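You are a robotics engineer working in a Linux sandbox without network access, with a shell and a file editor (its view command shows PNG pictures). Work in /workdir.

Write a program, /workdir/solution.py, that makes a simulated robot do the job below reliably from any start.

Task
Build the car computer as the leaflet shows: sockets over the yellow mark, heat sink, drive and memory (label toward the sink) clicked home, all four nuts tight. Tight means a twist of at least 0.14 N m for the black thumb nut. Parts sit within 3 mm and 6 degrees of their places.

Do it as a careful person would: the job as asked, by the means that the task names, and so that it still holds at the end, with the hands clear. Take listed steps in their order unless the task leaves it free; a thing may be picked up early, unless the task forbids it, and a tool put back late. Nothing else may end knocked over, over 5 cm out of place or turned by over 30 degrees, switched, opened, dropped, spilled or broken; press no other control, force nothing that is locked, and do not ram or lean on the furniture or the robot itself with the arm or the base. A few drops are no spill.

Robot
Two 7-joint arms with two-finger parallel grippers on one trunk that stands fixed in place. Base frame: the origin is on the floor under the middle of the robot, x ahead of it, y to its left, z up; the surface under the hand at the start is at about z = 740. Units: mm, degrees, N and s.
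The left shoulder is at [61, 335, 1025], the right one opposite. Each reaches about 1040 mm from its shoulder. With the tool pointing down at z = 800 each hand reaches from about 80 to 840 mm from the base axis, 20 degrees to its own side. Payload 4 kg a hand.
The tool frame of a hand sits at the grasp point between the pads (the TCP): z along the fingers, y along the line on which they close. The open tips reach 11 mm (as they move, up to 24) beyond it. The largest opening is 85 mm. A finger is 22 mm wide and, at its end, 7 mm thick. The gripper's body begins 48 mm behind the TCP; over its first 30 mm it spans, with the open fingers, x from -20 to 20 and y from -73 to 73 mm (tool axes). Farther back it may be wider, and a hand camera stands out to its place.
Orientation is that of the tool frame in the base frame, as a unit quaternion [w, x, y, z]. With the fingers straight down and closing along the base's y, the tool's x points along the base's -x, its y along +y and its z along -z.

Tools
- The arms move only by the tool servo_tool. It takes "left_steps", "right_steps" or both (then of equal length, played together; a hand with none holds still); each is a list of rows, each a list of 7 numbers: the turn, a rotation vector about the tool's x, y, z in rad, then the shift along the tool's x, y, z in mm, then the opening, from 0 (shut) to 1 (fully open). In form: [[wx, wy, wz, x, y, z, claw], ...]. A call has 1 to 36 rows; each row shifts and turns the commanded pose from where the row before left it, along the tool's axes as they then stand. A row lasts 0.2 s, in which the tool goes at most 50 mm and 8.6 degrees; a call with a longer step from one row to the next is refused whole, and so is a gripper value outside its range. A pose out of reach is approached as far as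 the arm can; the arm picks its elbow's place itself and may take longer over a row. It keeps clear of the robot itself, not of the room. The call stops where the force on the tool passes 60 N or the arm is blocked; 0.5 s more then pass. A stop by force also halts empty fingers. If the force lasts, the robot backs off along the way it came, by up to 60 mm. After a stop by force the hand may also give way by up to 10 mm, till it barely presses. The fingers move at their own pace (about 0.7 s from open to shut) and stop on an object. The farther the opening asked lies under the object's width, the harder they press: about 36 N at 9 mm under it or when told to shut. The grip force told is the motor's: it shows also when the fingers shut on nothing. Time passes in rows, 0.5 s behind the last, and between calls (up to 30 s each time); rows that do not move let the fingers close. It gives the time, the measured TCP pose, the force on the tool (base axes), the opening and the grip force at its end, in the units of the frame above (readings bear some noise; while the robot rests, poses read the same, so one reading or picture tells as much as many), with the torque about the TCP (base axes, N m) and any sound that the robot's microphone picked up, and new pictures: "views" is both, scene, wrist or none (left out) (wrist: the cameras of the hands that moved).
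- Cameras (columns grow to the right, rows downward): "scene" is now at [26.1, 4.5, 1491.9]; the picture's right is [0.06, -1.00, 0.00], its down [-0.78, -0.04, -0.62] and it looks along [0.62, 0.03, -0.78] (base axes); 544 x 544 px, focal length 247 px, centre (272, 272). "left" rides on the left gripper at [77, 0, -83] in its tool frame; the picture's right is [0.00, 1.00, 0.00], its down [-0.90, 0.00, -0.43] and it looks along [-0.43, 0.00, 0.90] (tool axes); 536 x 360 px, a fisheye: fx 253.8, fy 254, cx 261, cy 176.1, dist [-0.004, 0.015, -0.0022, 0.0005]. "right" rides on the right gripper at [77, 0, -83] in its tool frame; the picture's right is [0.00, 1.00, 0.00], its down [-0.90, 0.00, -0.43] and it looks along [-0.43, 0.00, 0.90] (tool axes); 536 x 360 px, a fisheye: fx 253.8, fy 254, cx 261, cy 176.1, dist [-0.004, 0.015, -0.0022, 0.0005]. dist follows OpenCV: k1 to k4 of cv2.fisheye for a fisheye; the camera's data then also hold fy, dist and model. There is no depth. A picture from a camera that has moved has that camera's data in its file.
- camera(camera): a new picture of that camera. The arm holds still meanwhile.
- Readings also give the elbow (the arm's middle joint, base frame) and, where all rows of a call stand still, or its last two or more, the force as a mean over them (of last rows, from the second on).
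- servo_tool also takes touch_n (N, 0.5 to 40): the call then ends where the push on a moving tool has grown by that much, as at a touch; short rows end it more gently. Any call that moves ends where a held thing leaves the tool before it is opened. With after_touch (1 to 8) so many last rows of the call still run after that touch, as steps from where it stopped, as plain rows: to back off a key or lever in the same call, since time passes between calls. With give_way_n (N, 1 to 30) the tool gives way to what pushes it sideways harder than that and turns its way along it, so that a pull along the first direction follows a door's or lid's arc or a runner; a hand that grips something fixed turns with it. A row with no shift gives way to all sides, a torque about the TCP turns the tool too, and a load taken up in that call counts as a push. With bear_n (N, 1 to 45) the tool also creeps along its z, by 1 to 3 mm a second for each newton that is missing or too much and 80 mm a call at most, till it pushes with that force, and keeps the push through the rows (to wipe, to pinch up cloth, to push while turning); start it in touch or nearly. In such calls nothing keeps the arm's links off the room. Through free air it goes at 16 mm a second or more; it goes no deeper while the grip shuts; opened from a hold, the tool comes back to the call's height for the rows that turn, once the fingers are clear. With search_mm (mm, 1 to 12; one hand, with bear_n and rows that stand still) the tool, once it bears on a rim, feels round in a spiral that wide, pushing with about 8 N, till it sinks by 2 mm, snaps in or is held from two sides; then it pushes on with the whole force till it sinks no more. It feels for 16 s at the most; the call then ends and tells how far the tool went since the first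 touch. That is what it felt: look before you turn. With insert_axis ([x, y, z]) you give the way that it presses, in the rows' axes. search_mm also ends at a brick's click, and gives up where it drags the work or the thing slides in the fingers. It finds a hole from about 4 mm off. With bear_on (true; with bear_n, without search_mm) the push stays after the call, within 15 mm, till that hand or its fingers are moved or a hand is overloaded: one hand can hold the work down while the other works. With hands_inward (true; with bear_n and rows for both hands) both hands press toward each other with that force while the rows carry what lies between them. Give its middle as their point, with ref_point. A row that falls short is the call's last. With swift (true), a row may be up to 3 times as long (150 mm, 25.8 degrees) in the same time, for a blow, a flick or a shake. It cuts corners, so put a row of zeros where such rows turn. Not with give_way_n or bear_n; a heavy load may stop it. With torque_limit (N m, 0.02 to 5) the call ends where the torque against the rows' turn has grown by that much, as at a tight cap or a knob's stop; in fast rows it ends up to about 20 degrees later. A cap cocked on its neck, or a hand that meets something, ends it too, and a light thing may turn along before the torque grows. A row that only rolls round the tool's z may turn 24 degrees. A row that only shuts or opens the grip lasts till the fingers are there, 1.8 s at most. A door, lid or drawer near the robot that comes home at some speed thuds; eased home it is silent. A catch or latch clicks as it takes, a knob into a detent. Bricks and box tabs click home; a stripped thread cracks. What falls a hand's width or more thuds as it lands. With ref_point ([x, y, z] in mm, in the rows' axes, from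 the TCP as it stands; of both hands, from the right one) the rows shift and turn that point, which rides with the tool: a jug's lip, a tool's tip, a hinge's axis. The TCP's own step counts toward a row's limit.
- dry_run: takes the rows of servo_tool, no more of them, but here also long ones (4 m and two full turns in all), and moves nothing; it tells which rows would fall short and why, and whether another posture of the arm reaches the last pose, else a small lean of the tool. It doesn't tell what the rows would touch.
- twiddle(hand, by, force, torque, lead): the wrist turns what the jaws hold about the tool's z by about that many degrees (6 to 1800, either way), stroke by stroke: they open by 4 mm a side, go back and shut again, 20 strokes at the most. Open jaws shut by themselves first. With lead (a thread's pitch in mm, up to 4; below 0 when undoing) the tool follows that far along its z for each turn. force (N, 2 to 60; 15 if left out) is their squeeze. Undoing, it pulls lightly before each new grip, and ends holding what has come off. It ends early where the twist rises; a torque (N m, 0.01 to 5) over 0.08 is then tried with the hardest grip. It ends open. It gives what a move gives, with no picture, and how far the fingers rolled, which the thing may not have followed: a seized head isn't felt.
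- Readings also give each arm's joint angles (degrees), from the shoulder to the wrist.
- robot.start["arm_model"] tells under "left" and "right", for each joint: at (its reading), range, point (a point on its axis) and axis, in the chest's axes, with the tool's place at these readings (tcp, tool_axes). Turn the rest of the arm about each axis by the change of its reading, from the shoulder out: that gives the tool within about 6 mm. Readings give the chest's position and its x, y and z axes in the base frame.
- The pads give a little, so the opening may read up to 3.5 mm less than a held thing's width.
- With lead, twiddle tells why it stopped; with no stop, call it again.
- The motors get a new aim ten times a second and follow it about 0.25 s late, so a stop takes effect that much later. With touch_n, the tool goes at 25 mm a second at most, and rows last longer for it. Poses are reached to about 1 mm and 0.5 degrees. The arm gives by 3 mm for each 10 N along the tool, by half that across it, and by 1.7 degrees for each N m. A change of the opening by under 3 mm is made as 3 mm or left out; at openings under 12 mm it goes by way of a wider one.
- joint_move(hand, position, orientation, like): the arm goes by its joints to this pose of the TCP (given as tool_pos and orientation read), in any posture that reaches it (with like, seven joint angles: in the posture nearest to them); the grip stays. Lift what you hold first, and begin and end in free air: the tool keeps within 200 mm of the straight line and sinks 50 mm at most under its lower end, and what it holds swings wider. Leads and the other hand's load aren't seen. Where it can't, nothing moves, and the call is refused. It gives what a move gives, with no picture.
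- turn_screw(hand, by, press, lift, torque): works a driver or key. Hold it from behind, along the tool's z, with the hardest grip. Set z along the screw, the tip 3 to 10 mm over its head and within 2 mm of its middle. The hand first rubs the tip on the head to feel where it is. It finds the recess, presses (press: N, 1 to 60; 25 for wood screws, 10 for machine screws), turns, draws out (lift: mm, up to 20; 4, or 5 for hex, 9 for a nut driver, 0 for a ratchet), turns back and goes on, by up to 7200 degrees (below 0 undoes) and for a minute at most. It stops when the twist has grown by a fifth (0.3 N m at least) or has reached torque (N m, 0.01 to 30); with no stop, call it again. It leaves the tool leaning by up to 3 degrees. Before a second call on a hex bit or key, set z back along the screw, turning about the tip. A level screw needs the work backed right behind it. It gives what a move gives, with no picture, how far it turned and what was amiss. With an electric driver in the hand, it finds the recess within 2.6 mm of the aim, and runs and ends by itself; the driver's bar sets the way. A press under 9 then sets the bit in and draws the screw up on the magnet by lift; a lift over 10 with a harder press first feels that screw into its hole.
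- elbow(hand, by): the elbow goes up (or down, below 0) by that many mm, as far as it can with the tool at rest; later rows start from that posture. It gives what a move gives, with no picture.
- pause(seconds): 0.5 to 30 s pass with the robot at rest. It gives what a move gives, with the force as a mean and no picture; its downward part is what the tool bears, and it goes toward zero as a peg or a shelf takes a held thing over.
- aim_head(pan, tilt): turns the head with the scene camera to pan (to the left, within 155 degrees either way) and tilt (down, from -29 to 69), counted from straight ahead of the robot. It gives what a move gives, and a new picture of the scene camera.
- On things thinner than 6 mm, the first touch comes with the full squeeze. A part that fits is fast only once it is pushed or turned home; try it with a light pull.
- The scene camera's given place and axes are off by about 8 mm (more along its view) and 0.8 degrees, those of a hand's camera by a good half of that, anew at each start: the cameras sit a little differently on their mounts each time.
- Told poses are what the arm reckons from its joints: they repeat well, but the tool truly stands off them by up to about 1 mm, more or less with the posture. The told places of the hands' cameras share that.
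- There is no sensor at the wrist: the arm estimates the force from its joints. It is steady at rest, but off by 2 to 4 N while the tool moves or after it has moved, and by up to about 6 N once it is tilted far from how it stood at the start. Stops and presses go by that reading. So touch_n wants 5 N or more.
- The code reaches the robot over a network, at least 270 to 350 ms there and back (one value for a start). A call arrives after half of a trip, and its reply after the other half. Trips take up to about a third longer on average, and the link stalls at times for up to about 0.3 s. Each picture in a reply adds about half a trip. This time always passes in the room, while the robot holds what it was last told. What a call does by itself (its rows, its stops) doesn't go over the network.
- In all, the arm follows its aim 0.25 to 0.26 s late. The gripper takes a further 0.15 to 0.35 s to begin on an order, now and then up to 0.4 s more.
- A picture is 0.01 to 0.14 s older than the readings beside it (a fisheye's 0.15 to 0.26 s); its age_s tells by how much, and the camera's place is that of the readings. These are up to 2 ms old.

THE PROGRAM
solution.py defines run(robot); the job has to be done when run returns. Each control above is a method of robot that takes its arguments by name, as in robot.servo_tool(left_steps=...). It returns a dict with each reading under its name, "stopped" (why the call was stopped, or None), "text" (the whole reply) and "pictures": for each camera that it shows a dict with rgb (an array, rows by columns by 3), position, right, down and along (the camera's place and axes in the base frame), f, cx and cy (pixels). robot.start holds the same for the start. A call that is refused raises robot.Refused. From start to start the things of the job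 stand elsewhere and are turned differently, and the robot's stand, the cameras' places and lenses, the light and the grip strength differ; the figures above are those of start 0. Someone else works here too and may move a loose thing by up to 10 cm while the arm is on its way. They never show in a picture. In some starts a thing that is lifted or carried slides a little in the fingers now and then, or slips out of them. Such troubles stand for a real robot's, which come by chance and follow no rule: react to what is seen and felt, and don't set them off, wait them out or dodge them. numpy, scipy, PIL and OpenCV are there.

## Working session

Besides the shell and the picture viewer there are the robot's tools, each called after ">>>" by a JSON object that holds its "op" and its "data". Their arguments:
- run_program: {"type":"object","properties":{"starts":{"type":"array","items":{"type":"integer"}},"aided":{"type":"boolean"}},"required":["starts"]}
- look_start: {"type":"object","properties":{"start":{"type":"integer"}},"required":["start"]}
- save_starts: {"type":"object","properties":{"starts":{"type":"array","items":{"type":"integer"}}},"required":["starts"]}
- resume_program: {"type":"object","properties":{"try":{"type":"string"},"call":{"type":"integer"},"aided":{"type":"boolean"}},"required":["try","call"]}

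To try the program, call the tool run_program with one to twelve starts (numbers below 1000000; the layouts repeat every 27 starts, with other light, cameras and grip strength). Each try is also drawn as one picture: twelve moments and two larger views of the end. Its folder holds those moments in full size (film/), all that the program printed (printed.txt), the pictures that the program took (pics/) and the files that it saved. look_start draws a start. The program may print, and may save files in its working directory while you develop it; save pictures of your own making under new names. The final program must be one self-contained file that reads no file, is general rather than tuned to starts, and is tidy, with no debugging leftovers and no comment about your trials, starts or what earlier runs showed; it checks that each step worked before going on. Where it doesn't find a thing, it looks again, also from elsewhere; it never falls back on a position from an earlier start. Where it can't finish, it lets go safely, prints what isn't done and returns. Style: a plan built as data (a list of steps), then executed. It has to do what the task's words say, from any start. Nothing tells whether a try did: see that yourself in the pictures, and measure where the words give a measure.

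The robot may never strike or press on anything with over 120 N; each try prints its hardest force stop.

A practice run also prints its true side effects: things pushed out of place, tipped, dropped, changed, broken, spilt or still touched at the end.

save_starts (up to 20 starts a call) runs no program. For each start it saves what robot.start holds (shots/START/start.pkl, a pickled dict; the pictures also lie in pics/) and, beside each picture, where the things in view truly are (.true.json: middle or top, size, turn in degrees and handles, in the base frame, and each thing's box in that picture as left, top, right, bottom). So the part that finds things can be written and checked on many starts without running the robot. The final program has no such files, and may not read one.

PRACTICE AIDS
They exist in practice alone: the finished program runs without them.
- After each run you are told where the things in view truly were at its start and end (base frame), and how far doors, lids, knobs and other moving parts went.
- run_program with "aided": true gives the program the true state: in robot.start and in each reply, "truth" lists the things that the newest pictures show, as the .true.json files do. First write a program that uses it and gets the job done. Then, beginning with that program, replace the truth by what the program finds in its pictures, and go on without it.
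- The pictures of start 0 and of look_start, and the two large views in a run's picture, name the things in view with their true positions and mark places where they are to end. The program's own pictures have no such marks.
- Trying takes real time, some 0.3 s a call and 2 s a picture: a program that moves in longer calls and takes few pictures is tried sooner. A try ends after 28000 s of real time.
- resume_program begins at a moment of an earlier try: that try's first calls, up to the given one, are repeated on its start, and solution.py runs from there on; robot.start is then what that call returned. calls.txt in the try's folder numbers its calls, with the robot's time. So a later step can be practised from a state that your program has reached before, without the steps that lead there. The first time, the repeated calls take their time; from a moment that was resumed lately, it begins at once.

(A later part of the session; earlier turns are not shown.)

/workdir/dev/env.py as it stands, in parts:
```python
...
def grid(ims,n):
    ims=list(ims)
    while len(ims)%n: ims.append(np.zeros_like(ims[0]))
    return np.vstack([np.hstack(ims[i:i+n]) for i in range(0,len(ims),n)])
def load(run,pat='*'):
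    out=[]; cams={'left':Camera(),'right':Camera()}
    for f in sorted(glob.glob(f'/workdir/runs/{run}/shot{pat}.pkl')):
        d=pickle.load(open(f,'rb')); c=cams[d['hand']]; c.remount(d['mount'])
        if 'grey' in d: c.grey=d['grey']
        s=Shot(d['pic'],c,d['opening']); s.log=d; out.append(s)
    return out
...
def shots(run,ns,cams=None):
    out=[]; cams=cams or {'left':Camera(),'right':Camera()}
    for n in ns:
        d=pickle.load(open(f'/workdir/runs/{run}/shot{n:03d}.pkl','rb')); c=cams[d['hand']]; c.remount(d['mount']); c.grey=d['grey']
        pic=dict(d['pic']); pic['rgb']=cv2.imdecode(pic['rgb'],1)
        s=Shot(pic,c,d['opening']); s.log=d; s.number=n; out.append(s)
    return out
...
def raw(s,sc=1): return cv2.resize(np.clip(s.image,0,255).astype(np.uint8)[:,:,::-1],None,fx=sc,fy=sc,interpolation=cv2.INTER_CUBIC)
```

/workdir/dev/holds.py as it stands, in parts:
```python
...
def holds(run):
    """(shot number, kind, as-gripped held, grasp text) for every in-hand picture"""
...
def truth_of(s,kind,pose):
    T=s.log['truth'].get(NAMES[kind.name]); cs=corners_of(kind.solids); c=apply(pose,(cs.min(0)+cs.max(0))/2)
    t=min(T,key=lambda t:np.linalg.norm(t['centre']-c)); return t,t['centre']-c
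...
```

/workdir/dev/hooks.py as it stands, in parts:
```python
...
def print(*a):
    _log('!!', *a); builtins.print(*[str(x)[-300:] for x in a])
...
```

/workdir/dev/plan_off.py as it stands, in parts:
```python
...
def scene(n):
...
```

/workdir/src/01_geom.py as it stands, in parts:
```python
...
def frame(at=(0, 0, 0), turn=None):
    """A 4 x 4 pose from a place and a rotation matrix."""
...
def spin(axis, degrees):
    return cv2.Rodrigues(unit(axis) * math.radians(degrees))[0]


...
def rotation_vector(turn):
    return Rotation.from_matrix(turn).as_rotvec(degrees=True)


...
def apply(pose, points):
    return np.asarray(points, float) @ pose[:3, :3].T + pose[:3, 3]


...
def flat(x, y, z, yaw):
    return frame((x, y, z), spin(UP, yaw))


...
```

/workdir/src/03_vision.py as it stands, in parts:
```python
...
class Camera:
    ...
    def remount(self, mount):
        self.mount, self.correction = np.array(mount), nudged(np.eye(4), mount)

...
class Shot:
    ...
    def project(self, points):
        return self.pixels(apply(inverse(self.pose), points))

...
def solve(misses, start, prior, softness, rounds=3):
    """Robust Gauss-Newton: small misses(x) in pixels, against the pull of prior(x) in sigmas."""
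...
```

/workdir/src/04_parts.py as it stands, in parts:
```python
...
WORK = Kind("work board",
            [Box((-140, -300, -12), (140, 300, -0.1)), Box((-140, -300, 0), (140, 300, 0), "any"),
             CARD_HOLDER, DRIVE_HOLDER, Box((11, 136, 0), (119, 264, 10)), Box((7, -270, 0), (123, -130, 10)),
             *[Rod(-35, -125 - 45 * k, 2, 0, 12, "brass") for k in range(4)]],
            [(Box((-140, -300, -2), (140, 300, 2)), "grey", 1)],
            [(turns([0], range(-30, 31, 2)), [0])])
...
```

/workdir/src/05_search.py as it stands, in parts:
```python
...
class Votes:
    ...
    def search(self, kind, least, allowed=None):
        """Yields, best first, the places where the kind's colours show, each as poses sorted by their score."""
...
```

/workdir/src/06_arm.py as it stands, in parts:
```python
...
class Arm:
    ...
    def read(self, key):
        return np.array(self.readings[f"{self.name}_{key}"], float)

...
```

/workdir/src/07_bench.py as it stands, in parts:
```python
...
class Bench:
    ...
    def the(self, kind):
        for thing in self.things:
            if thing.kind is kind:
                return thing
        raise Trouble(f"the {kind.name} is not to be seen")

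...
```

```bash
cd /workdir; grep -v ' servo ' runs/015_start4/log.txt | sed 's/  */ /g' | cut -c1-150
```

```text
[1|6] start [ 458.9 -291.3 1038.6] l0 r174 sw49.6 el [ 234. -511. 1363.2] q [-43.5 37.5 -85.5 90.8 37.5 86.6 136.6]
[2|7] A [ 477.1 -292.1 1021.1] l0 r151 sw44.0 el [ 239. -491.9 1368.9] q [-39.6 35.8 -76.2 89.7 35. 82.5 117.7]
[3|8] A [ 495.9 -293.3 1002.3] l0 r128 sw38.9 el [ 245.9 -475.1 1372.9] q [-35.6 34.9 -67.3 89. 32.5 78. 97.9]
[4|10] A [ 514. -294.6 983.9] l0 r105 sw34.6 el [ 259. -457.9 1373. ] q [-30.9 34.9 -58.7 87.6 30.3 74.9 78.2]
[5|12] A [ 533.2 -295.5 966.6] l0 r81 sw31.6 el [ 272. -445. 1368.9] q [-26.5 35.7 -51.7 86.1 28.8 72.1 57.1]
[6|13] A [ 551.4 -297.9 948.3] l0 r58 sw27.7 el [ 287. -429.1 1365. ] q [-21.9 36.7 -43.8 84.3 26.3 69.7 37.2]
[7|14] A [ 568.7 -298.2 930.6] l0 r35 sw23.8 el [ 300.9 -411.9 1360. ] q [-17.3 37.8 -36.2 82.5 23.3 67.2 16.7]
[8|16] A [ 588.3 -299.7 912.4] l0 r12 sw21.2 el [ 319.1 -399.9 1349. ] q [-13.9 40.1 -30.5 79.7 21.2 66. -4. ]
[9|17] A [ 600.1 -300.3 900.7] l0 r-4 sw18.7 el [ 329.9 -388.9 1342. ] q [-11.1 41.4 -25.8 77.9 18.6 65. -17. ]
[10|19] r elbow 0 by=200 [ 599.8 -300.3 901. ] r-4 l0 e1348 F [-1.3 -2.6 -0.5] w85.0 
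[10|19] elbow [ 599.8 -300.3 901. ] l0 r-4 sw13.9 el [ 327. -371.1 1347.8] q [ -7.6 40.2 -19.1 78.3 13.7 63.9 -13.3]
[10|19] t: 18.7 | left_tool_pos: [430.3, 380.1, 1000.4] | left_orientation: [0.001, 1.0, -0.003, 0.002] | left_ft_force: [-0.5, 0.2, 0.1] | left_wrist
[11|24] still [ 599.9 -300.4 900.9] l0 r-4 sw14.0 el [ 327. -371.9 1348.1] q [ -7.6 40.2 -19.2 78.3 13.7 63.9 -13.4]
[12|25] B [ 600.7 -180.4 899.6] l0 r-16 sw14.0 el [ 342.8 -306.1 1335.1] q [ 6.1 42.8 -17.9 73.2 13.5 66.4 -25. ]
[13|27] B [600.5 -99.4 899.6] l0 r-23 sw14.3 el [ 353. -259. 1318.] q [ 14.6 46. -17.2 66.4 13.1 69.5 -31.5]
[14|29] C [ 600.7 -218.2 899.3] l0 r-12 sw14.1 el [ 338.1 -329.1 1341.1] q [ 1.3 41.6 -18.9 75.7 13.6 65. -21.5]
[15|30] C [ 599.4 -298.6 899.5] l0 r-4 sw13.6 el [ 327. -370. 1348.] q [ -7.3 40.2 -18.6 78.4 13.1 63.6 -13.1]
[16|32] D [ 610.1 -175.6 893.2] l0 r-3 sw16.3 el [ 353.9 -310.1 1325.9] q [ 5. 44.7 -20.5 71.3 15.4 66.7 -13. ]
[17|35] D [620.5 -49.7 887.3] l0 r-0 sw20.8 el [ 381.1 -238.1 1280.1] q [ 16.9 52.9 -23.5 56.2 19.3 73.9 -10.8]
[18|36] D [631. 75.2 879.9] l0 r5 sw26.2 el [ 395.1 -133. 1184.9] q [ 31.3 68. -23. 23.3 21.2 90.5 -0.2]
[19|37] D [630.9 75.4 880.2] l0 r4 sw25.7 el [ 394.8 -133. 1187. ] q [ 31.3 67.7 -23. 23.9 21.3 90. -0.5]
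[20|40] E [576.6 -35.8 886.1] l0 r-2 sw20.5 el [ 361. -238. 1304.1] q [ 18.2 48.7 -24.3 65.7 19.3 69.3 -13.8]
[21|41] E [ 522. -148.6 891.7] l0 r-6 sw14.9 el [ 302.9 -305. 1366.9] q [ 7.2 35.8 -22.6 89.5 15.5 57.4 -18.2]
[22|43] E [ 468.2 -260.9 897.3] l1 r-6 sw10.1 el [ 238.9 -352. 1405.1] q [ -5.3 25.7 -20.1 105.6 11. 50.2 -16.3]
[23|45] E [ 450.8 -299.3 899.2] l0 r-5 sw8.7 el [ 220.1 -363. 1413.1] q [ -9.8 23.1 -18.9 109.1 9.7 49.2 -14.2]
[24|46] r elbow 0 by=200 [ 450.8 -299.2 899.2] r-5 l0 e1413 F [-1. -1.9 0.3] w85.0 
[24|46] elbow [ 450.8 -299.2 899.2] l0 r-5 sw8.7 el [ 220.1 -363. 1413.1] q [ -9.8 23.1 -18.9 109.1 9.7 49.2 -14.2]
[25|47] lean(0, -58, 0) [ 465.7 -295.9 897.1] l8 r1 sw8.5 el [ 203.2 -363. 1418.9] q [-10.7 20.6 -20.1 114.5 12.5 38.5 -9.8]
[26|49] lean(0, -58, 0) [ 481. -293.2 894.2] l17 r7 sw7.2 el [ 190.1 -356.1 1424. ] q [ -8.9 18.7 -18.7 120.7 18.7 25.9 -9.5]
[27|50] lean(0, -58, 0) [ 497.3 -290.4 891.2] l25 r14 sw4.1 el [ 187.1 -338. 1426. ] q [ -1.2 17.8 -10.1 126.6 29.8 12.5 -14.3]
[28|52] lean(0, -58, 0) [ 512.3 -287.8 888.5] l33 r20 sw-7.4 el [ 189.1 -272. 1421.1] q [ 26.6 19.3 23.1 133.4 39.4 -5.9 -18.8]
[29|53] lean(0, -58, 0) [ 527.8 -285.1 885.9] l41 r26 sw-19.0 el [ 207.1 -203. 1398. ] q [ 42.9 26.8 44.3 138.9 31.6 -24.7 -7.2]
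[30|54] lean(0, -58, 0) [ 544. -282.8 883.3] l50 r32 sw-27.3 el [ 240. -150. 1360.1] q [ 46.7 36.5 50.7 143.4 23.5 -43.4 2.5]
[31|56] lean(0, -58, 0) [ 558.9 -280. 881.1] l58 r38 sw3.8 el [ 315.1 -297.9 1358. ] q [ 8.3 37.8 -4.2 145.2 -12.5 -61.5 52.1]
[32|57] lean(0, -58, 0) [ 558.9 -279.5 880.7] l58 r38 sw3.8 el [ 316.1 -298.2 1356.9] q [ 8.4 37.9 -4. 145.2 -12.2 -61.6 51.9]
[33|59] back [ 559.3 -279.7 880.6] l41 r26 sw2.5 el [ 242. -314. 1403.9] q [ 6.8 25.7 -3.3 132.5 -21.8 -20.6 49.9]
[34|62] back [ 558.3 -280.2 880.2] l25 r14 sw-10.4 el [ 228.9 -255.1 1403. ] q [ 25.8 25.7 24.7 117.6 -32. 16. 45. ]
[35|63] back [ 558.8 -280.6 880.7] l8 r1 sw-20.8 el [ 268.9 -212.8 1371. ] q [ 30.9 34.1 37.8 99.9 -28.2 46.9 26.4]
[36|64] back [ 558.2 -280.4 879.9] l0 r-6 sw-24.4 el [ 298.1 -203. 1348.1] q [ 29.6 39.3 39.5 90.6 -27.4 60.2 17.5]
[37|66] lean(58, 0, 0) [ 558.8 -279.8 880.9] l8 r6 sw-19.9 el [ 305. -242.8 1355.2] q [ 21. 37.7 33.1 91.2 -32.1 61. 30.8]
[38|67] lean(58, 0, 0) [ 558.8 -280.6 880.6] l16 r19 sw-16.1 el [ 314.8 -281. 1356. ] q [ 12.3 37.7 27. 91.3 -36.9 62.9 44.5]
[39|68] lean(58, 0, 0) [ 559.1 -279.5 880.5] l25 r31 sw-12.8 el [ 325.9 -318.2 1351.1] q [ 3.8 38.9 21.3 91.2 -41.9 65.6 58.1]
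[40|70] lean(58, 0, 0) [ 559. -280.2 880.4] l33 r42 sw-11.2 el [ 338.1 -348. 1340. ] q [ -2.6 41.3 17.9 90.4 -46.6 69.8 70.9]
[41|71] lean(58, 0, 0) [ 559.1 -279.8 880.8] l42 r53 sw-8.2 el [ 350.1 -385.2 1323.9] q [ -9.6 44.4 13. 89.3 -50.2 73.9 82.7]
[42|72] lean(58, 0, 0) [ 558.5 -280.2 880.5] l50 r63 sw-5.4 el [ 360. -419.1 1306. ] q [-15.5 47.9 8.7 88.2 -52.8 77.6 93.8]
[43|74] lean(58, 0, 0) [ 558.6 -280.1 880.5] l58 r73 sw-2.5 el [ 371. -453. 1279.8] q [-20.6 52.6 4.4 86.1 -54.8 82.1 103.4]
[44|75] back [ 558.6 -280.9 880. ] l41 r53 sw-7.7 el [ 348.9 -387.3 1324.9] q [-10.2 44.3 12.1 89.3 -49.5 73.4 82.5]
[45|77] back [ 558.5 -280.6 880.9] l25 r30 sw-13.5 el [ 326.1 -315. 1351.1] q [ 4.5 38.9 22.4 91.2 -42.3 66.1 58.2]
[46|79] back [ 559.2 -280.5 880.9] l9 r6 sw-19.7 el [ 305.2 -245. 1356.1] q [ 20.4 37.6 32.7 91.4 -32.3 60.7 31.1]
[47|80] back [ 559. -279.4 880.8] l0 r-6 sw-23.9 el [ 298. -205.9 1348.9] q [ 28.9 39. 38.5 90.5 -27. 60. 17.1]
[48|81] lean(-40, 0, 0) [ 558.7 -281. 880.4] l7 r-1 sw-24.7 el [ 292.9 -186.3 1344.9] q [ 33.1 40. 39.5 89.6 -20.4 59.2 18.5]
[49|83] lean(-40, 0, 0) [ 558.8 -280.6 880.6] l13 r3 sw-26.9 el [ 288.2 -161.9 1336. ] q [ 37.9 41.8 41.7 88.7 -15.4 59.3 20.8]
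[50|84] lean(-40, 0, 0) [ 559.3 -279.9 881. ] l20 r7 sw-28.4 el [ 285.9 -139. 1324. ] q [41.6 44.1 42.5 87.1 -9.2 60.5 22.2]
[51|85] lean(-40, 0, 0) [ 559.1 -280.7 880.2] l26 r13 sw-29.6 el [ 285.9 -119.9 1311. ] q [44.2 46.5 42.5 85.6 -3.8 62. 24.9]
[52|86] lean(-40, 0, 0) [ 558.5 -279.6 880.7] l33 r18 sw-30.7 el [ 285. -99.8 1296. ] q [46.8 49.3 42.4 83.8 1.5 64.1 27.5]
[53|88] lean(-40, 0, 0) [ 558.7 -279.9 880.8] l40 r23 sw-31.7 el [ 287.1 -81.2 1277. ] q [48.8 52.7 42.1 81.6 6.5 67. 30.6]
[54|90] back [ 559.1 -280.5 880.8] l27 r13 sw-29.8 el [ 284.9 -118.9 1311.1] q [44.6 46.5 42.9 85.7 -4. 61.8 24.9]
[55|91] back [ 559.2 -280.3 880.6] l13 r3 sw-26.7 el [ 289. -161.9 1335.9] q [ 37.6 41.8 41.1 88.3 -14.8 59.6 20. ]
[56|93] back [ 559. -280. 880.8] l0 r-6 sw-23.4 el [ 297. -207.9 1350. ] q [ 28.7 38.8 38.2 90.6 -26.7 59.8 17.2]
[57|94] lean(0, 45, 0) [ 558.9 -280.3 880.4] l7 r3 sw-24.6 el [ 326. -210. 1328.1] q [ 25.6 43.4 36.8 81.6 -25. 71.1 23.1]
[58|95] lean(0, 45, 0) [ 558.2 -280.5 880.2] l15 r12 sw-24.1 el [ 356.1 -220.9 1303.9] q [ 21.4 48. 33.3 72.2 -22.9 81.9 29.1]
[59|97] lean(0, 45, 0) [ 558.7 -280.7 880.4] l22 r20 sw-23.1 el [ 385. -234.1 1274.1] q [ 17.5 53.3 30. 62.1 -21.4 92.7 34.8]
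[60|98] lean(0, 45, 0) [ 559. -280.1 880.4] l30 r29 sw-21.7 el [ 413. -247.9 1237.8] q [ 14. 59.1 26.7 51.3 -20. 103.5 40.6]
[61|99] lean(0, 45, 0) [ 558.4 -280.8 880.3] l37 r37 sw-19.6 el [ 439.9 -264.1 1194.1] q [ 10.8 65.9 23.6 38.9 -19. 115.2 46.5]
[62|101] lean(0, 45, 0) [ 557.7 -280.5 880. ] l40 r40 sw6.5 el [ 449.8 -315.9 1183.1] q [ 2.9 68. -4.1 34. 0.1 117.6 38.7]
[63|102] back [ 558.5 -280.4 881. ] l25 r23 sw1.8 el [ 396.1 -307.1 1277.1] q [ 4.9 53.2 -0.3 58.1 -0.7 93.3 23.4]
[64|104] back [ 558. -280. 881.] l10 r5 sw-2.0 el [ 337.1 -292.1 1339.1] q [ 8.8 41.6 4.3 77.7 -1.4 70.8 7.5]
[65|106] back [ 557.7 -279.9 880.8] l7 r-13 sw-4.8 el [ 280.1 -276. 1379.9] q [15.2 32.4 10.2 95.6 -1.3 47.6 -9.9]
[66|107] lean(-30, -45, 0) [ 558.4 -279.8 880. ] l14 r-9 sw-5.9 el [ 262. -259. 1387.] q [ 20.8 30.4 12.8 101.4 6. 39.2 -11.3]
[67|108] lean(-30, -45, 0) [ 558.8 -280.3 881.1] l22 r-6 sw-8.4 el [ 245.1 -235. 1390. ] q [ 28.8 29.4 18. 107.1 15.1 31.6 -15.6]
[68|110] lean(-30, -45, 0) [ 558. -279.8 879.7] l30 r-4 sw-13.4 el [ 229.1 -195.1 1386.1] q [ 40.2 30.5 27.5 112.8 26. 24.2 -23.3]
[69|111] lean(-30, -45, 0) [ 558.1 -280.4 880.6] l37 r-1 sw-21.1 el [ 210.9 -141.8 1370. ] q [ 52.9 34.4 39.6 117.1 35.8 18.2 -30.7]
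[70|112] lean(-30, -45, 0) [ 558.5 -280.3 880.3] l45 r2 sw-32.7 el [ 187. -72. 1332.] q [ 65.4 42.4 53.1 121.3 42.8 10.5 -36.7]
[71|114] lean(-30, -45, 0) [ 558. -280.5 880.1] l53 r5 sw-46.2 el [ 158. -1. 1269.] q [ 74.8 53.8 63.8 124.2 44.8 3.9 -40. ]
[72|115] lean(-30, -45, 0) [ 558.3 -280.8 880.6] l61 r9 sw-58.7 el [ 129.9 49.9 1191. ] q [ 81. 65.9 70.6 125.9 44.4 -0.7 -40.8]
[73|117] back [ 558.5 -280.2 880.3] l45 r2 sw-33.2 el [ 185.9 -69.1 1329.9] q [ 65.9 42.9 53.6 121.4 42.6 10.3 -36.9]
[74|118] back [ 558.8 -279.9 880.3] l30 r-4 sw-12.4 el [ 231. -199.1 1387. ] q [ 39. 30.3 25.7 112.5 28.3 25. -25.6]
[75|120] back [ 558.3 -279.4 880.2] l14 r-9 sw-4.6 el [ 262.9 -265. 1388. ] q [ 19.2 30.2 10.4 101.6 7.9 39.1 -13.2]
[76|121] back [ 557.9 -280.1 880.5] l7 r-13 sw-3.3 el [ 281. -284.1 1380.1] q [ 13.2 32.3 7.5 95.6 0.3 47.3 -11.2]
[77|123] r joint 0 position=[557.9, -280.1, 880.5] orientation=[np.float64(0.029), np.float64(0.998), np.float64(-0.035), np.float64(0.049)] like=[1.1
[77|123] jm [ 558. -280.2 880.5] l7 r-13 sw-5.7 el [ 279.1 -273. 1379. ] q [16. 32.4 11.8 95.8 -2.9 47.3 -8.4]
[78|124] r joint 0 position=[558.0, -280.2, 880.5] orientation=[np.float64(0.029), np.float64(0.998), np.float64(-0.035), np.float64(0.049)] like=[-10
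[78|124] jm [ 558. -280. 880.6] l7 r-13 sw-9.2 el [ 277. -257. 1377.8] q [20. 32.8 17.9 95.9 -7.4 47.6 -4.5]
[79|129] still [ 558. -280.1 880.6] l7 r-13 sw-9.2 el [ 277.9 -257.2 1378. ] q [20. 32.8 17.8 95.9 -7.3 47.6 -4.5]
[80|130] F [ 559. -280. 839.8] l3 r-9 sw-8.5 el [ 309.1 -261.8 1356.9] q [16.4 37.6 14.8 95.3 -9.5 45.8 -0.3]
[81|131] F [ 560.1 -280. 799.8] l0 r-6 sw-6.9 el [ 339.1 -272.2 1333.9] q [ 12.9 42.5 11.7 94. -11.3 44.5 4.1]
[82|132] F [ 559.6 -280.2 799.7] l0 r-6 sw-6.9 el [ 339.1 -272.2 1333.9] q [ 12.9 42.5 11.7 94.2 -11.3 44.3 4.1]
[83|133] G [ 559.3 -208.5 840.1] l0 r-14 sw-7.4 el [ 313.9 -235.8 1345.9] q [ 21.5 40. 12.9 89.8 -10.3 51.2 -5. ]
[84|135] G [ 559.2 -136.3 879.5] l0 r-21 sw-7.6 el [ 297.2 -205. 1350. ] q [ 29. 39.3 13.3 82.3 -9.5 59.3 -13.6]
[85|136] G [ 559.6 -100.5 899.6] l0 r-25 sw-7.6 el [ 292. -192. 1348.] q [ 32. 39.7 13.3 77.4 -9.3 63.9 -17.4]
[86|137] H [ 560.1 -172.3 899.5] l0 r-18 sw-7.2 el [ 290.1 -227.7 1362.1] q [ 25.1 36.5 13.1 83.5 -8.9 60.8 -10. ]
[87|139] H [ 560.1 -243.2 899.7] l0 r-10 sw-7.8 el [ 289. -258.3 1369.9] q [18.7 34.6 14.6 87.2 -9.6 59.2 -1.5]
[88|141] H [ 559.9 -279.7 900. ] l0 r-6 sw-7.6 el [ 290. -276.1 1373. ] q [14.7 34. 14.5 88.3 -9.5 58.7 2.6]
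[88|141] END cpu 1 MB 95
```

```bash
cd /workdir; cat > /tmp/k.py <<'E'
exec(open('/workdir/dev/env.py').read())
import re
class Linkage:
    def __init__(self, model, chest):
        self.points, self.axes = np.array(model["point"]) + chest, np.array(model["axis"])
        self.at, self.range = np.array(model["at"]), np.array(model["range"])
        self.tool = frame(np.array(model["tcp"]) + chest, np.array(model["tool_axes"]).T)
    def chain(self, angles):
        moved, points, axes = np.eye(4), [], []
        for point, axis, change in zip(self.points, self.axes, angles - self.at):
            points.append(apply(moved, point)); axes.append(moved[:3, :3] @ axis)
            turn = spin(axis, change)
            moved = moved @ frame(point - turn @ point, turn)
        return np.array(points), np.array(axes), moved @ self.tool
    def follow(self, angles, goal, n=3, damp=0.0):
        for k in range(n,0,-1):
            points, axes, tool = self.chain(angles)
            slopes = np.c_[np.cross(axes, tool[:3, 3] - points)*math.pi/180/5, axes].T
            miss = np.r_[(goal[:3, 3] - tool[:3, 3])/5, rotation_vector(goal[:3, :3] @ tool[:3, :3].T)]
            angles = angles + slopes.T@np.linalg.solve(slopes@slopes.T+(damp+1e-6)*np.eye(6), miss/max(k-1,1))
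        return angles
d=pickle.load(open('/workdir/shots/4/start.pkl','rb')); K=Linkage(d['arm_model']['right'],np.array(d['chest position']))
Q=[]
for l in open('/workdir/runs/015_start4/log.txt'):
    m=re.search(r'\] (\S.*?) \[.* el \[([^\]]*)\] q \[([^\]]*)\]',l)
    if m: Q.append((m.group(1),np.array(m.group(3).split(),float),np.array(m.group(2).split(),float)))
q=Q[0][1]; last=''; o=[]; t0=time.time()
for (_,q0,_),(tag,q1,el) in zip(Q,Q[1:]):
    if tag!=last: q=q0; print(last,*o); o=[]
    last=tag
    q=K.follow(q,K.chain(q1)[2],7); o.append(round(np.linalg.norm(K.chain(q)[0][3]-el)))
print(time.time()-t0)
E
python3 /tmp/k.py
```

```text
A 1 2 4 1 2 4 0 1
elbow 19
still 1
B 2 3
C 3 2
D 2 1 1 1
E 3 1 1 1
elbow 0
lean(0, -58, 0) 1 1 1 2 1 1 208 208
back 1 5 5 6
lean(58, 0, 0) 1 2 3 1 1 1 2
back 1 2 1 0
lean(-40, 0, 0) 1 2 2 2 1 1
back 2 1 1
lean(0, 45, 0) 3 3 1 1 1 47
back 1 0 1
lean(-30, -45, 0) 0 1 1 1 1 1 1
back 1 3 3 4
jm 11 27
still 1
F 0 2 2
G 1 2 3
0.19024300575256348
```

```bash
cd /workdir; cat > /tmp/a.py <<'E'
exec(open('/workdir/dev/env.py').read())
run='014_start8'; W=flat(607.8,21.9,752,0)
ims=[]
for n in (13,14,18,20,24,25):
    s,=shots(run,[n]); s.camera.remount(pickle.load(open(f'/workdir/runs/{run}/shot0{19 if s.log["hand"]=="right" else 30}.pkl','rb'))['mount'])
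    im=raw(s,1)
    def line(P,c):
        P=np.concatenate([np.linspace(a,b,20) for a,b in zip(P,P[1:])]); cv2.polylines(im,[s.project(apply(W,P)).astype(np.int32)],False,c,1,cv2.LINE_AA)
    line([(170,-180,-12),(170,180,-12),(260,180,253),(260,-180,253),(170,-180,-12)],(0,0,255))
    line([(340,-540,-12),(340,540,-12)],(255,255,0))
    ims.append(im)
cv2.imwrite('/tmp/a.png',grid(ims,3))
E
python3 /tmp/a.py
```

```text
(no output)
```

View /tmp/a.png

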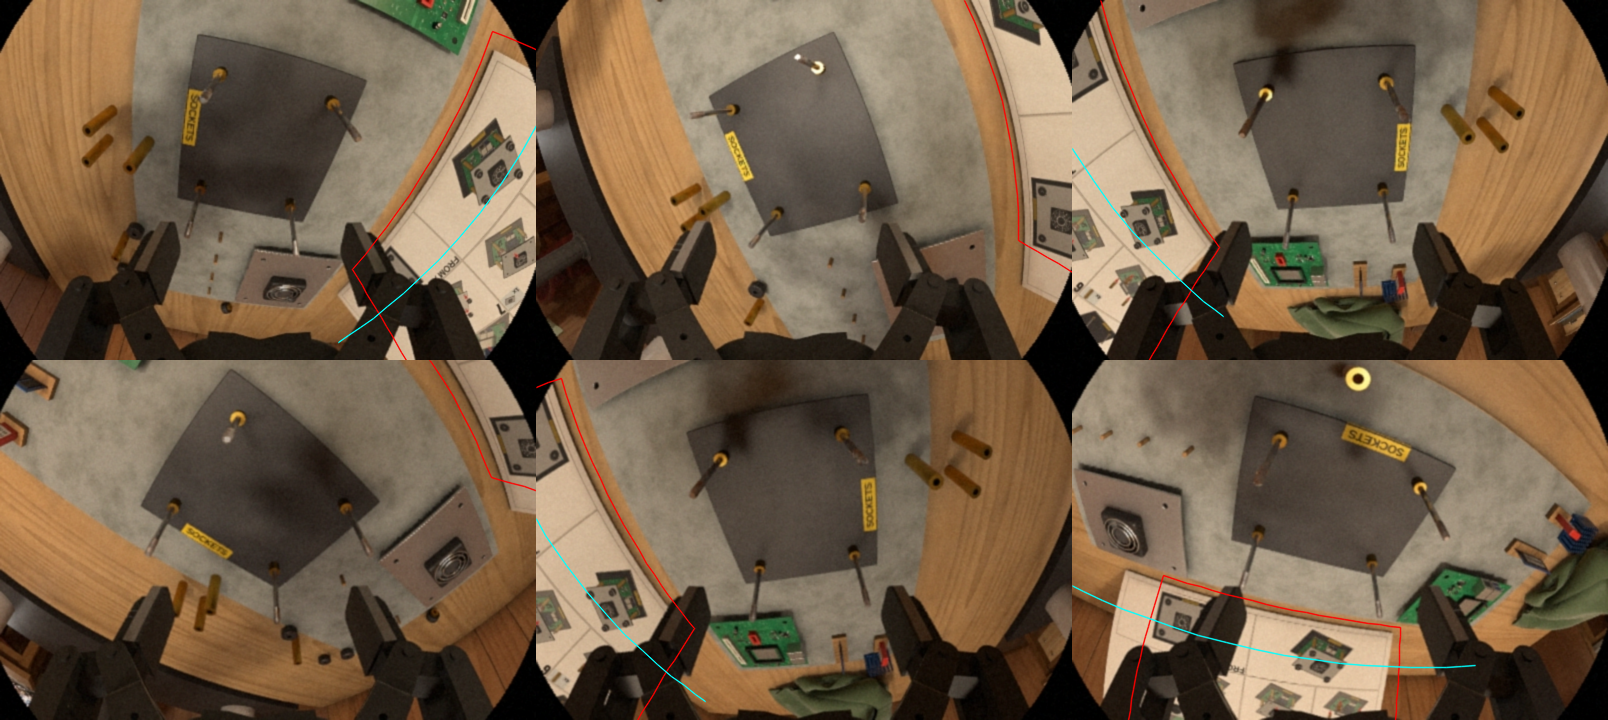

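```bash
cd /workdir; cat > /tmp/a.py <<'E'
exec(open('/workdir/dev/plan_off.py').read().split("if __name__")[0])
ims=[]
for n in (8,20,1):
    job=scene(n); W=job.bench.the(WORK).pose; p=job.arms[0].readings['pictures']['scene']
    im=np.ascontiguousarray(np.asarray(p['rgb'],np.uint8)[:,:,::-1]); im=cv2.resize(im,None,fx=3,fy=3,interpolation=cv2.INTER_CUBIC)
    def pr(P):
        P=apply(W,P)-p['position']; z=P@np.array(p['along']); return np.c_[P@np.array(p['right'])/z*p['f']+p['cx'],P@np.array(p['down'])/z*p['f']+p['cy']]*3
    for t,c in ((15,(0,0,255)),(30,(255,0,0))):
        x,z=185+297*math.sin(math.radians(t)),-12+297*math.cos(math.radians(t))
        q=pr(np.array([(185,-245,-12),(185,175,-12),(x,175,z),(x,-245,z),(185,-245,-12)],float))
        cv2.polylines(im,[q.astype(np.int32)],False,c,1,cv2.LINE_AA)
    cv2.polylines(im,[pr(np.array([(-140,-300,0),(140,-300,0),(140,300,0),(-140,300,0),(-140,-300,0)],float)).astype(np.int32)],False,(255,255,0),1,cv2.LINE_AA)
    ims.append(cv2.getRectSubPix(im,(540,520),tuple(map(float,q[:4].mean(0)+(0,70)))))
cv2.imwrite('/tmp/a.png',grid(ims,3))
E
python3 /tmp/a.py
```

```text
(no output)
```

View /tmp/a.png

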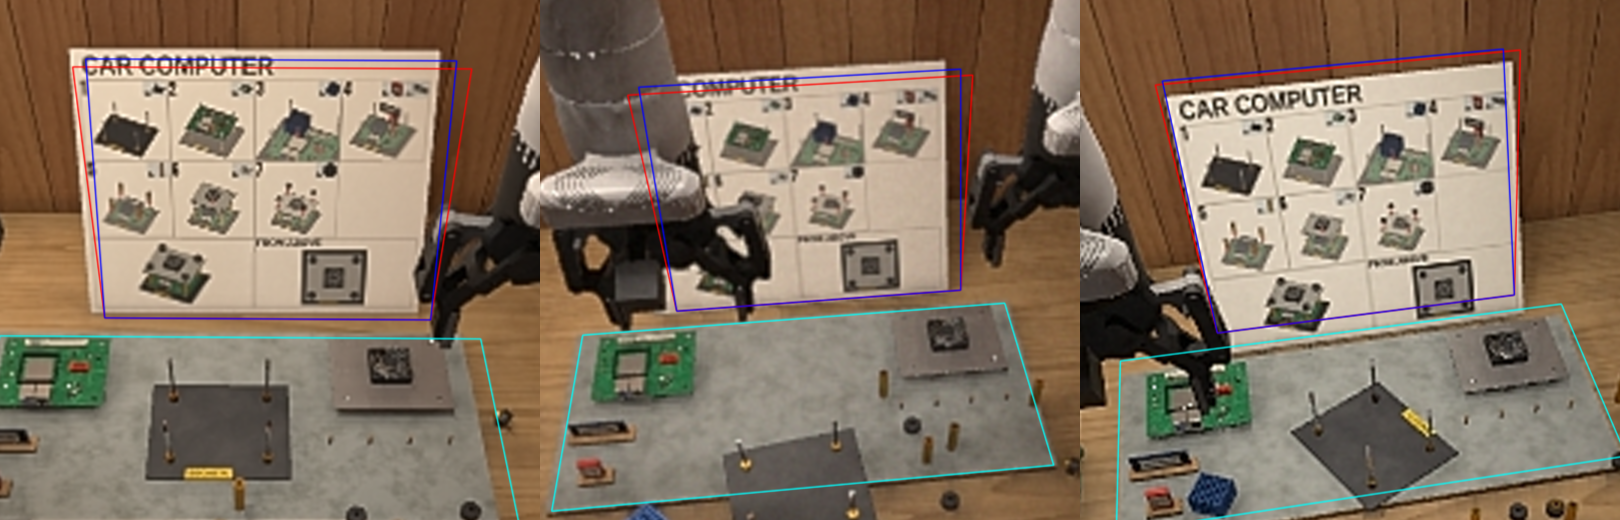

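```bash
cd /workdir; cat > dev/basetrack.py <<'E'
import pickle,glob,sys,numpy as np
for run in sys.argv[1:]:
    last=None; o=[]
    for f in sorted(glob.glob(f'/workdir/runs/{run}/shot*.pkl')):
        d=pickle.load(open(f,'rb')); T=d['truth'].get('computer base plate')
        if not T: continue
        p=np.r_[T[0]['centre'][:2],T[0]['yaw']]
        if last is None or abs(p-last).max()>1.5: o.append(f"#{f[-7:-4]}@{d['call']}({p[0]:.0f},{p[1]:.0f},y{p[2]:.0f})"); last=p
    print(run,*o)
E
python3 dev/basetrack.py $(cd runs; ls -d 014*)
```

```text
014_start1 #000@4(678,-69,y28) #027@99(650,7,y-89)
014_start15 #000@4(588,22,y-90) #118@486(580,15,y-90) #126@521(569,5,y-90)
014_start20 #000@4(459,31,y-83) #027@98(520,26,y-98)
014_start23 #000@4(688,-78,y-90) #027@101(487,2,y-90)
014_start3 #000@4(588,22,y-90)
014_start4 #000@4(648,-83,y-91) #027@101(449,41,y-92) #128@525(447,39,y-91)
014_start5 #000@4(588,22,y-90) #027@100(586,22,y88) #030@121(585,22,y-93)
014_start7 #000@4(588,22,y-90)
014_start8 #000@4(588,22,y-90)
```

```bash
cd /workdir; awk -F'[][|]' '$2>=479 && $2<=522' runs/014_start15/log.txt | grep -vE 'servo [0-9]+ \[' | cut -c1-260 | head -32; echo; awk '/begin base/,/begin main/' runs/014_start20/log.txt | cut -c1-200; awk '/begin base/,/begin main/' runs/014_start5/log.txt | grep -E 'PICK|refresh|!!' | cut -c1-200;  grep -E 'calib|base plate\(' runs/014_start5/log.txt | head -5 | cut -c1-200
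```

```text
[479|1379]  hold #117 share 0.15 change [-0.1 -6.   5.5] [-6.  0. -0.] total [ 0.  -6.   4.7] [-6.4  0.  -0. ]  vs[3,1,3 y92.0 T1]
[479|1379]  measure #117 top plate True share 0.59 moved [ 0.1  0.2 -0. ] 0.2deg -> (588.2,22.3,816.7 y1.3 t0.8)  vs[-1,-1,-1 y-89.0 T0]
[480|1380]  home [543.2 -34.2 844.4]
[481|1382]   r servo 7 touch_n=9 [543.7 -34.1 856.1] r-0 l7 e1295 F [ 1.4 -0.6  0.2] w21.8 stopped in row 5 (right hand): TOUCH; the commanded pose now lies on the row's line, as far along as the tool 
[482|1384]   r servo 7 touch_n=9 [543.9 -33.9 856. ] r-0 l7 e1295 F [ 0.8 -0.3  0.5] w21.8 stopped in row 5 (right hand): TOUCH; the commanded pose now lies on the row's line, as far along as the tool 
[483|1386]   r servo 5 bear_n=10 [544.5 -33.7 855.8] r-0 l7 e1296 F [-0.5 -0.9 10.5] w21.8 
[484|1401]   r servo 5 bear_n=10 search_mm=3 [545.4 -32.7 851.3] r-1 l6 e1297 F [1.2 0.6 0.5] w21.8 stopped in row 5 (right hand): it sank and bears again, or is held from two sides; the commanded pose is now t
[484|1401]      TEXT [28.4 49.8 -5.6 66.5  4.  69.9 -2.9] ["right joints allow a turn about the tool's z of: [200.0, -210.0]", 'the right tool went since the first touch: [0.9, 0.9, -4.5]']
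[486|1403]  hold #118 share 0.68 change [0.1 0.5 0.1] [-0.   0.1  0.1] total [ 0.1 -5.5  4.7] [-6.4  0.1  0.1]  vs[3,2,2 y90.0 T7]
[486|1403]  measure #118 top plate False share 0.09 moved [-1.7 -0.1  0. ] 1.5deg -> (586.5,22.2,816.8 y-0.2 t0.8)  vs[7,6,-1 y-90.0 T0]
[492|1411]  measure #119,120 top plate False share 0.25 moved [-1.5 -6.2 -0.1] 2.9deg -> (586.7,16.1,816.6 y4.1 t0.6)  vs[7,6,-1 y-90.0 T0]
[501|1429]  measure #119,120,121,122,123 top plate False share 0.35 moved [-2.1 -6.8 -0.6] 0.7deg -> (586.1,15.5,816.2 y0.6 t0.5)  vs[7,6,-1 y-90.0 T0]
[501|1429]  find_again #119,120,121,122,123 True base plate(579.4,14.3,755.5 y0.6 t1.0) m1.16 vs[-0,-0,-2 y-90.0 T0]
[503|1435]  hold #124 share 0.65 change [ 0.  -0.1  0.1] [-0.  0.  0.] total [ 0.1 -5.6  4.8] [-6.5  0.1  0.1]  vs[3,2,2 y90.0 T7]
[503|1435]  measure #124 top plate True share 0.48 moved [ 0.6 -0.3  0.1] 0.5deg -> (580.7,15.1,816.5 y0.0 t0.3)  vs[-0,-1,-1 y-90.0 T0]
[505|1437]  hold #125 share 0.72 change [-0.  -0.2  0.1] [-0.  0. -0.] total [ 0.1 -5.8  4.9] [-6.5  0.1  0.1]  vs[3,1,2 y89.0 T7]
[505|1437]  measure #125 top plate True share 0.48 moved [-0.1 -0.3  0.3] 0.2deg -> (580.6,14.8,816.8 y0.2 t0.4)  vs[-0,-1,-1 y-90.0 T0]
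[506|1438]  home [534.6 -40.7 844. ]
[507|1440]   r servo 7 touch_n=9 [534.7 -40.9 855.2] r-1 l7 e1305 F [0.5 1.2 1. ] w21.8 stopped in row 6 (right hand): TOUCH; the commanded pose now lies on the row's line, as far along as the tool 
[508|1442]   r servo 7 touch_n=9 [534.8 -40.9 855.2] r-1 l7 e1305 F [0.4 0.8 1.1] w21.8 stopped in row 5 (right hand): TOUCH; the commanded pose now lies on the row's line, as far along as the tool 
[509|1444]   r servo 5 bear_n=10 [535.5 -40.4 855.1] r-1 l7 e1305 F [-1.2 -0.2  9.9] w21.8 
[510|1455]   r servo 5 bear_n=10 search_mm=3 [537.1 -41.6 851. ] r-1 l7 e1303 F [0.9 2.1 1.2] w21.8 stopped in row 5 (right hand): it sank and bears again, or is held from two sides; the commanded pose is now t
[510|1455]      TEXT [27.5 48.8 -6.1 68.8  3.8 69.3 -3.2] ["right joints allow a turn about the tool's z of: [200.0, -210.0]", 'the right tool went since the first touch: [1.6, -1.2, -4.2]']
[510|1455] !! nut 4: the thumb nut would not go in
[510|1455]  recover
[513|1462]   r servo 6 touch_n=9 [ 544.6 -305.1  769.6] r71 l7 e1317 F [-0.3 -1.2  2.6] w21.8 stopped in row 6 (right hand): TOUCH; the commanded pose now lies on the row's line, as far along as the tool 
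[514|1464]   r servo 3 touch_n=9 [ 544.7 -305.   769.6] r71 l7 e1317 F [ 0.3 -1.6  1.4] w21.8 stopped in row 3 (right hand): TOUCH; the commanded pose now lies on the row's line, as far along as the tool 

[81|126] === begin base plate
[81|126]  PICK right base plate cost 3 (462.5,30.4,754.5 y7.3 t7.9) -> (527.2,31.0,758.2 y0.1 t0.1) lean 8,0 grasp [-44.   54.   40.3]
[83|159]   r servo 14 [398.2  78.9 850.4] r-8 l8 e1350 F [-1.3  1.7  1.9] w16.4 
[84|159]  measure #26 base plate True share 0.82 moved [1.1 0.7 0.2] 0.5deg -> (463.7,31.1,754.7 y7.8 t8.0)  vs[0,0,-1 y-83.0 T8]
[85|160]   r servo 1 [400.3  78.7 841.8] r-7 l8 e1346 F [-0.3  0.3  1.3] w16.4 
[86|164]   r servo 15 touch_n=11 [407.8  78.  787.3] r-7 l8 e1320 F [-2.4  1.2  1.1] w16.4 
[87|166]   r servo 1 [408.   78.4 787.6] r-7 l8 e1320 F [-2.9 -0.7 -0.6] w4.3 
[88|168]   r servo 4 [408.   78.5 802.1] r-7 l8 e1327 F [-0.5  0.2 -7.6] w4.3 
[89|172]   r servo 17 [483.8  84.5 819.1] r-6 l0 e1284 F [-1.4 -0.2 -6.2] w4.3 
[90|173]   r servo 1 [483.   84.4 807.2] r-6 l0 e1279 F [-1.   0.3 -6.5] w4.3 
[91|175]   r servo 5 touch_n=9 [483.6  85.1 798.4] r-6 l0 e1275 F [-1.6 -0.4 -5.6] w4.3 
[92|177]   r servo 1 [483.4  84.9 796.9] r-6 l0 e1274 F [-0.3  0.2  1.6] w12.7 
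[93|179]   r servo 7 [483.   84.7 857.2] r-6 l0 e1300 F [-0.1  0.5  1. ] w12.7 
[93|179]  recover
[94|180]   r servo 1 [482.9  84.7 857.1] r-6 l0 e1300 F [-0.2  0.5  0.8] w12.7 
[101|190]  refresh #27,28 cpu 6.6 base plate(520.5,26.0,757.1 y-7.5 t0.2) m1.43 vs[1,-0,-1 y-98.0 T0] | loose {'he': 1, 'sp': 5, 'th': 4}
[101|190] === base plate done cpu 7
[101|190] === begin main board
[81|127]  PICK left base plate cost 5 (588.4,21.1,756.0 y-179.9 t0.1) -> (588.7,23.0,758.8 y0.2 t0.4) lean 0,0 grasp [-44.   54.   40.3]
[103|195]  refresh #27,28 cpu 6.6 base plate(586.8,20.5,755.9 y177.8 t0.1) m1.36 vs[1,-2,-2 y88.0 T0] | loose {'he': 1, 'sp': 4, 'th': 4}
[103|195]  PICK left base plate cost 5 (586.8,20.5,755.9 y177.8 t0.1) -> (588.7,23.0,758.8 y0.2 t0.4) lean 0,0 grasp [-44.   54.   40.3]
[124|250]  refresh #30,31 cpu 6.2 base plate(585.5,21.2,756.2 y-3.3 t0.2) m1.41 vs[1,-1,-2 y-93.0 T0] | loose {'he': 1, 'sp': 4, 'th': 4}
[38|53]        base plate(589.6,13.0,759.3 y179.9 t1.0) m0.67 vs[2,-8,1 y-90.0 T0]
[59|91] calibrate #12,13,14,15,16,17,18 share 0.74 cpu 0 [-2.69  3.12  1.4  -0.44 -0.3  -0.72] (588.8,23.3,755.8 y-179.9 t0.2)
[81|127] calibrate #19,20,21,22,23,24,25 share 0.70 cpu 1 [-7.82 -0.61  5.15 -0.4  -0.01 -0.35] (588.4,21.1,756.0 y-179.9 t0.1)
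[81|127]        base plate(588.4,21.1,756.0 y-179.9 t0.1) m0.67 vs[0,-1,-2 y-90.0 T0]
[103|195]  refresh #27,28 cpu 6.6 base plate(586.8,20.5,755.9 y177.8 t0.1) m1.36 vs[1,-2,-2 y88.0 T0] | loose {'he': 1, 'sp': 4, 'th': 4}
```

```bash
cd /workdir; cat > /tmp/a.py <<'E'
exec(open('/workdir/dev/holds.py').read().split("if __name__")[0])
for run in ('014_start1','014_start3','014_start8'):
    o=[]
    for n,kind,held,pick,idx in holds(run):
        s,=shots(run,[n]); pose=s.tool@held; t,d=truth_of(s,kind,pose); d=s.tool[:3,:3].T@d
        o.append((f" | {kind.name.split()[-1][:3]}#{n}" if idx==0 else '')+f"[{d[0]:.1f},{d[1]:.1f},{d[2]:.1f} T{t['tilt']}]")
    print(run,''.join(o))
E
python3 /tmp/a.py; awk -F'[][|]' '$2>=122 && $2<=150' runs/014_start3/log.txt | cut -c1-210 | head -30
```

```text
014_start1  | boa#32[0.6,-1.4,-1.6 T1][1.1,-0.3,-1.4 T0] | sin#39[0.7,-1.3,-0.5 T0][1.0,-1.2,-0.4 T0]
014_start3  | boa#29[0.2,-0.3,-1.2 T0][0.0,-0.9,-1.0 T0] | sin#45[0.8,-0.4,-1.2 T1][0.8,-0.1,-0.9 T1] | dri#52[-0.9,-0.7,-0.9 T0][-0.2,-0.6,-1.1 T1] | car#65[-0.2,-0.3,0.9 T0][-0.1,-0.8,-0.1 T0] | spa#72[-0.2,-0.2,-0.7 T0][-1.1,-0.2,-0.4 T0] | spa#79[0.1,-0.8,0.0 T0][0.0,-1.0,-0.1 T0] | spa#86[-0.2,-0.7,-0.4 T0][0.2,-1.0,-0.7 T0] | spa#93[0.7,-0.5,-1.0 T90] | spa#97[0.8,-0.3,-1.7 T90] | spa#101[0.6,-1.3,-1.2 T89] | spa#105[0.3,-0.4,-1.3 T90] | spa#109[0.6,-0.8,-0.6 T90] | spa#121[0.2,-0.3,-0.7 T180] | spa#125[0.2,-1.0,-1.1 T180][0.7,0.1,-0.8 T180] | pla#132[-0.3,-0.2,-1.8 T1][-0.8,0.1,-1.3 T1] | nut#139[-0.1,-0.7,-0.5 T0][-0.6,-0.4,-0.3 T2] | nut#144[-0.5,-0.4,-0.9 T1][-0.3,-0.4,-1.3 T1] | nut#151[0.4,-0.6,-0.7 T0][0.1,-0.7,-1.0 T1] | nut#158[-0.7,-0.8,-0.1 T1][-0.7,-0.9,0.1 T3] | nut#173[1.9,-0.1,-0.2 T0] | nut#177[-0.0,-0.1,-1.2 T0][0.0,0.1,-1.2 T5] | nut#187[0.9,-1.1,-0.1 T90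] | nut#191[0.9,-0.2,-1.7 T1] | nut#195[-0.3,-0.5,0.1 T1][-0.0,-0.8,-1.0 T3] | nut#205[0.8,-1.0,-0.8 T1] | nut#220[2.4,0.0,-1.0 T90] | nut#224[1.5,-0.1,-0.4 T0] | nut#228[-1.2,-1.0,0.4 T0][-1.3,-0.4,0.2 T1]
014_start8  | boa#29[-0.4,1.3,-0.9 T0][-0.9,1.5,-0.1 T0] | sin#36[-0.2,0.9,0.1 T1][0.3,1.4,-0.2 T0] | dri#43[0.2,0.3,-0.0 T0][1.0,0.0,-0.7 T1] | car#50[0.6,-0.1,-1.7 T0][1.0,0.0,-1.2 T0] | spa#57[1.2,0.6,-1.4 T0][1.6,0.4,-0.2 T0] | spa#64[0.2,0.5,-2.1 T0][0.7,0.3,-2.1 T0] | spa#71[-0.3,0.9,-0.5 T0][0.2,0.8,-0.6 T1] | spa#78[0.4,0.0,-1.2 T0][0.5,-0.2,-1.8 T0] | pla#85[0.4,-0.3,-1.8 T0][0.3,-0.0,-1.8 T0] | nut#92[0.3,1.3,-0.1 T0][0.1,1.4,-0.3 T1] | nut#97[0.3,-0.4,-0.9 T1][0.7,0.0,-1.6 T2] | nut#102[1.0,-0.0,-3.0 T2][0.9,0.4,-2.3 T2] | nut#107[-0.1,-0.2,-1.3 T1][0.5,0.0,-1.7 T1] | nut#117[0.2,1.1,0.2 T1][-0.4,1.3,0.1 T1]
[123|238]  refresh #33,34,35,36,37 cpu 2.5 heat sink(501.1,329.5,748.5 y44.7 t19.4) m1.10 vs[-1,-0,-0 y-135.0 T20] | loose {'he': 1, 'sp': 4, 'th': 4}
[123|238]  route final=True cpu 0.0
[123|238]  PICK left heat sink cost 8 (501.1,329.5,748.5 y-42.0 t19.4) -> (587.6,36.9,771.6 y-90.2 t0.2) lean 19,0 grasp [ 0.   0.  30.6]
[124|245]   l servo 13 [501.6 349.9 805.3] r32 l19 e1346 F [ 0.6  0.8 -1.1] w52.1 
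[125|245]  measure #38 heat sink True share 0.88 moved [-0.1 -0.1  0.1] 0.4deg -> (501.0,329.4,748.5 y-42.3 t19.5)  vs[-1,-0,-0 y-135.0 T20]
[126|246]   l servo 1 [501.9 347.  796.4] r31 l20 e1342 F [1.9 0.6 0.4] w52.1 
[127|249]   l servo 7 touch_n=11 [501.1 339.5 777.1] r32 l20 e1332 F [1.1 0.9 0.1] w52.1 
[128|251]   l servo 1 [501.4 339.6 777.5] r32 l20 e1332 F [1.2 0.9 0.2] w39.9 
[129|253]   l servo 4 [501.7 339.5 791.4] r32 l20 e1340 F [ 0.6  1.1 -3.3] w39.9 
[130|255]   l servo 18 [509.9 311.4 885.9] r33 l18 e1384 F [-1.6  1.9 -0.7] w19.9 stopped in row 7 (left hand): the held thing left the tool; the commanded pose is now the measured one heard: thud
[130|255]      TEXT [ -8.1  31.3   2.6  99.  -23.   55.7 -17.3] ["left joints allow a turn about the tool's z of: [270.0, -190.0]", 'heard: thud']
[130|255] !! heat sink: the left arm was stopped in row 7 (left hand): the held thing left the tool; the commanded pose is now the measured one
[130|255]  recover
[131|257]   l servo 6 [501.3 339.8 798.6] r32 l19 e1344 F [-0.7  1.8  4. ] w0.0 
[132|259]   l servo 1 [501.8 340.7 798.4] r32 l19 e1344 F [0.  2.  3.9] w10.1 
[133|261]   l servo 6 [502.5 353.9 836.5] r31 l19 e1361 F [-0.3 -1.  -1.5] w10.1 
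[139|271]  refresh #39,40 cpu 1.0 heat sink(525.5,334.9,746.2 y40.3 t15.8) m1.34 vs[-1,-1,-1 y-139.0 T17] | loose {'he': 1, 'sp': 4, 'th': 4}
[148|290]  refresh #39,40,41,42,43 cpu 1.3 heat sink(525.5,334.8,746.8 y40.4 t15.8) m1.24 vs[-0,-1,-1 y-139.0 T17] | loose {'he': 1, 'sp': 4, 'th': 4}
[148|290]  route final=True cpu 0.0
[148|290]  PICK left heat sink cost 7 (525.5,334.8,746.8 y132.6 t15.8) -> (587.6,36.9,771.6 y89.8 t0.2) lean 16,0 grasp [ 0.   0.  30.6]
[149|296]   l servo 13 [525.1 350.4 805. ] r29 l16 e1343 F [1.2 0.6 0.7] w52.5 
[150|296]  measure #44 heat sink True share 0.90 moved [-0.2 -0.   0.4] 0.1deg -> (525.3,334.8,747.2 y132.6 t15.9)  vs[-1,-1,-0 y-139.0 T17]
```

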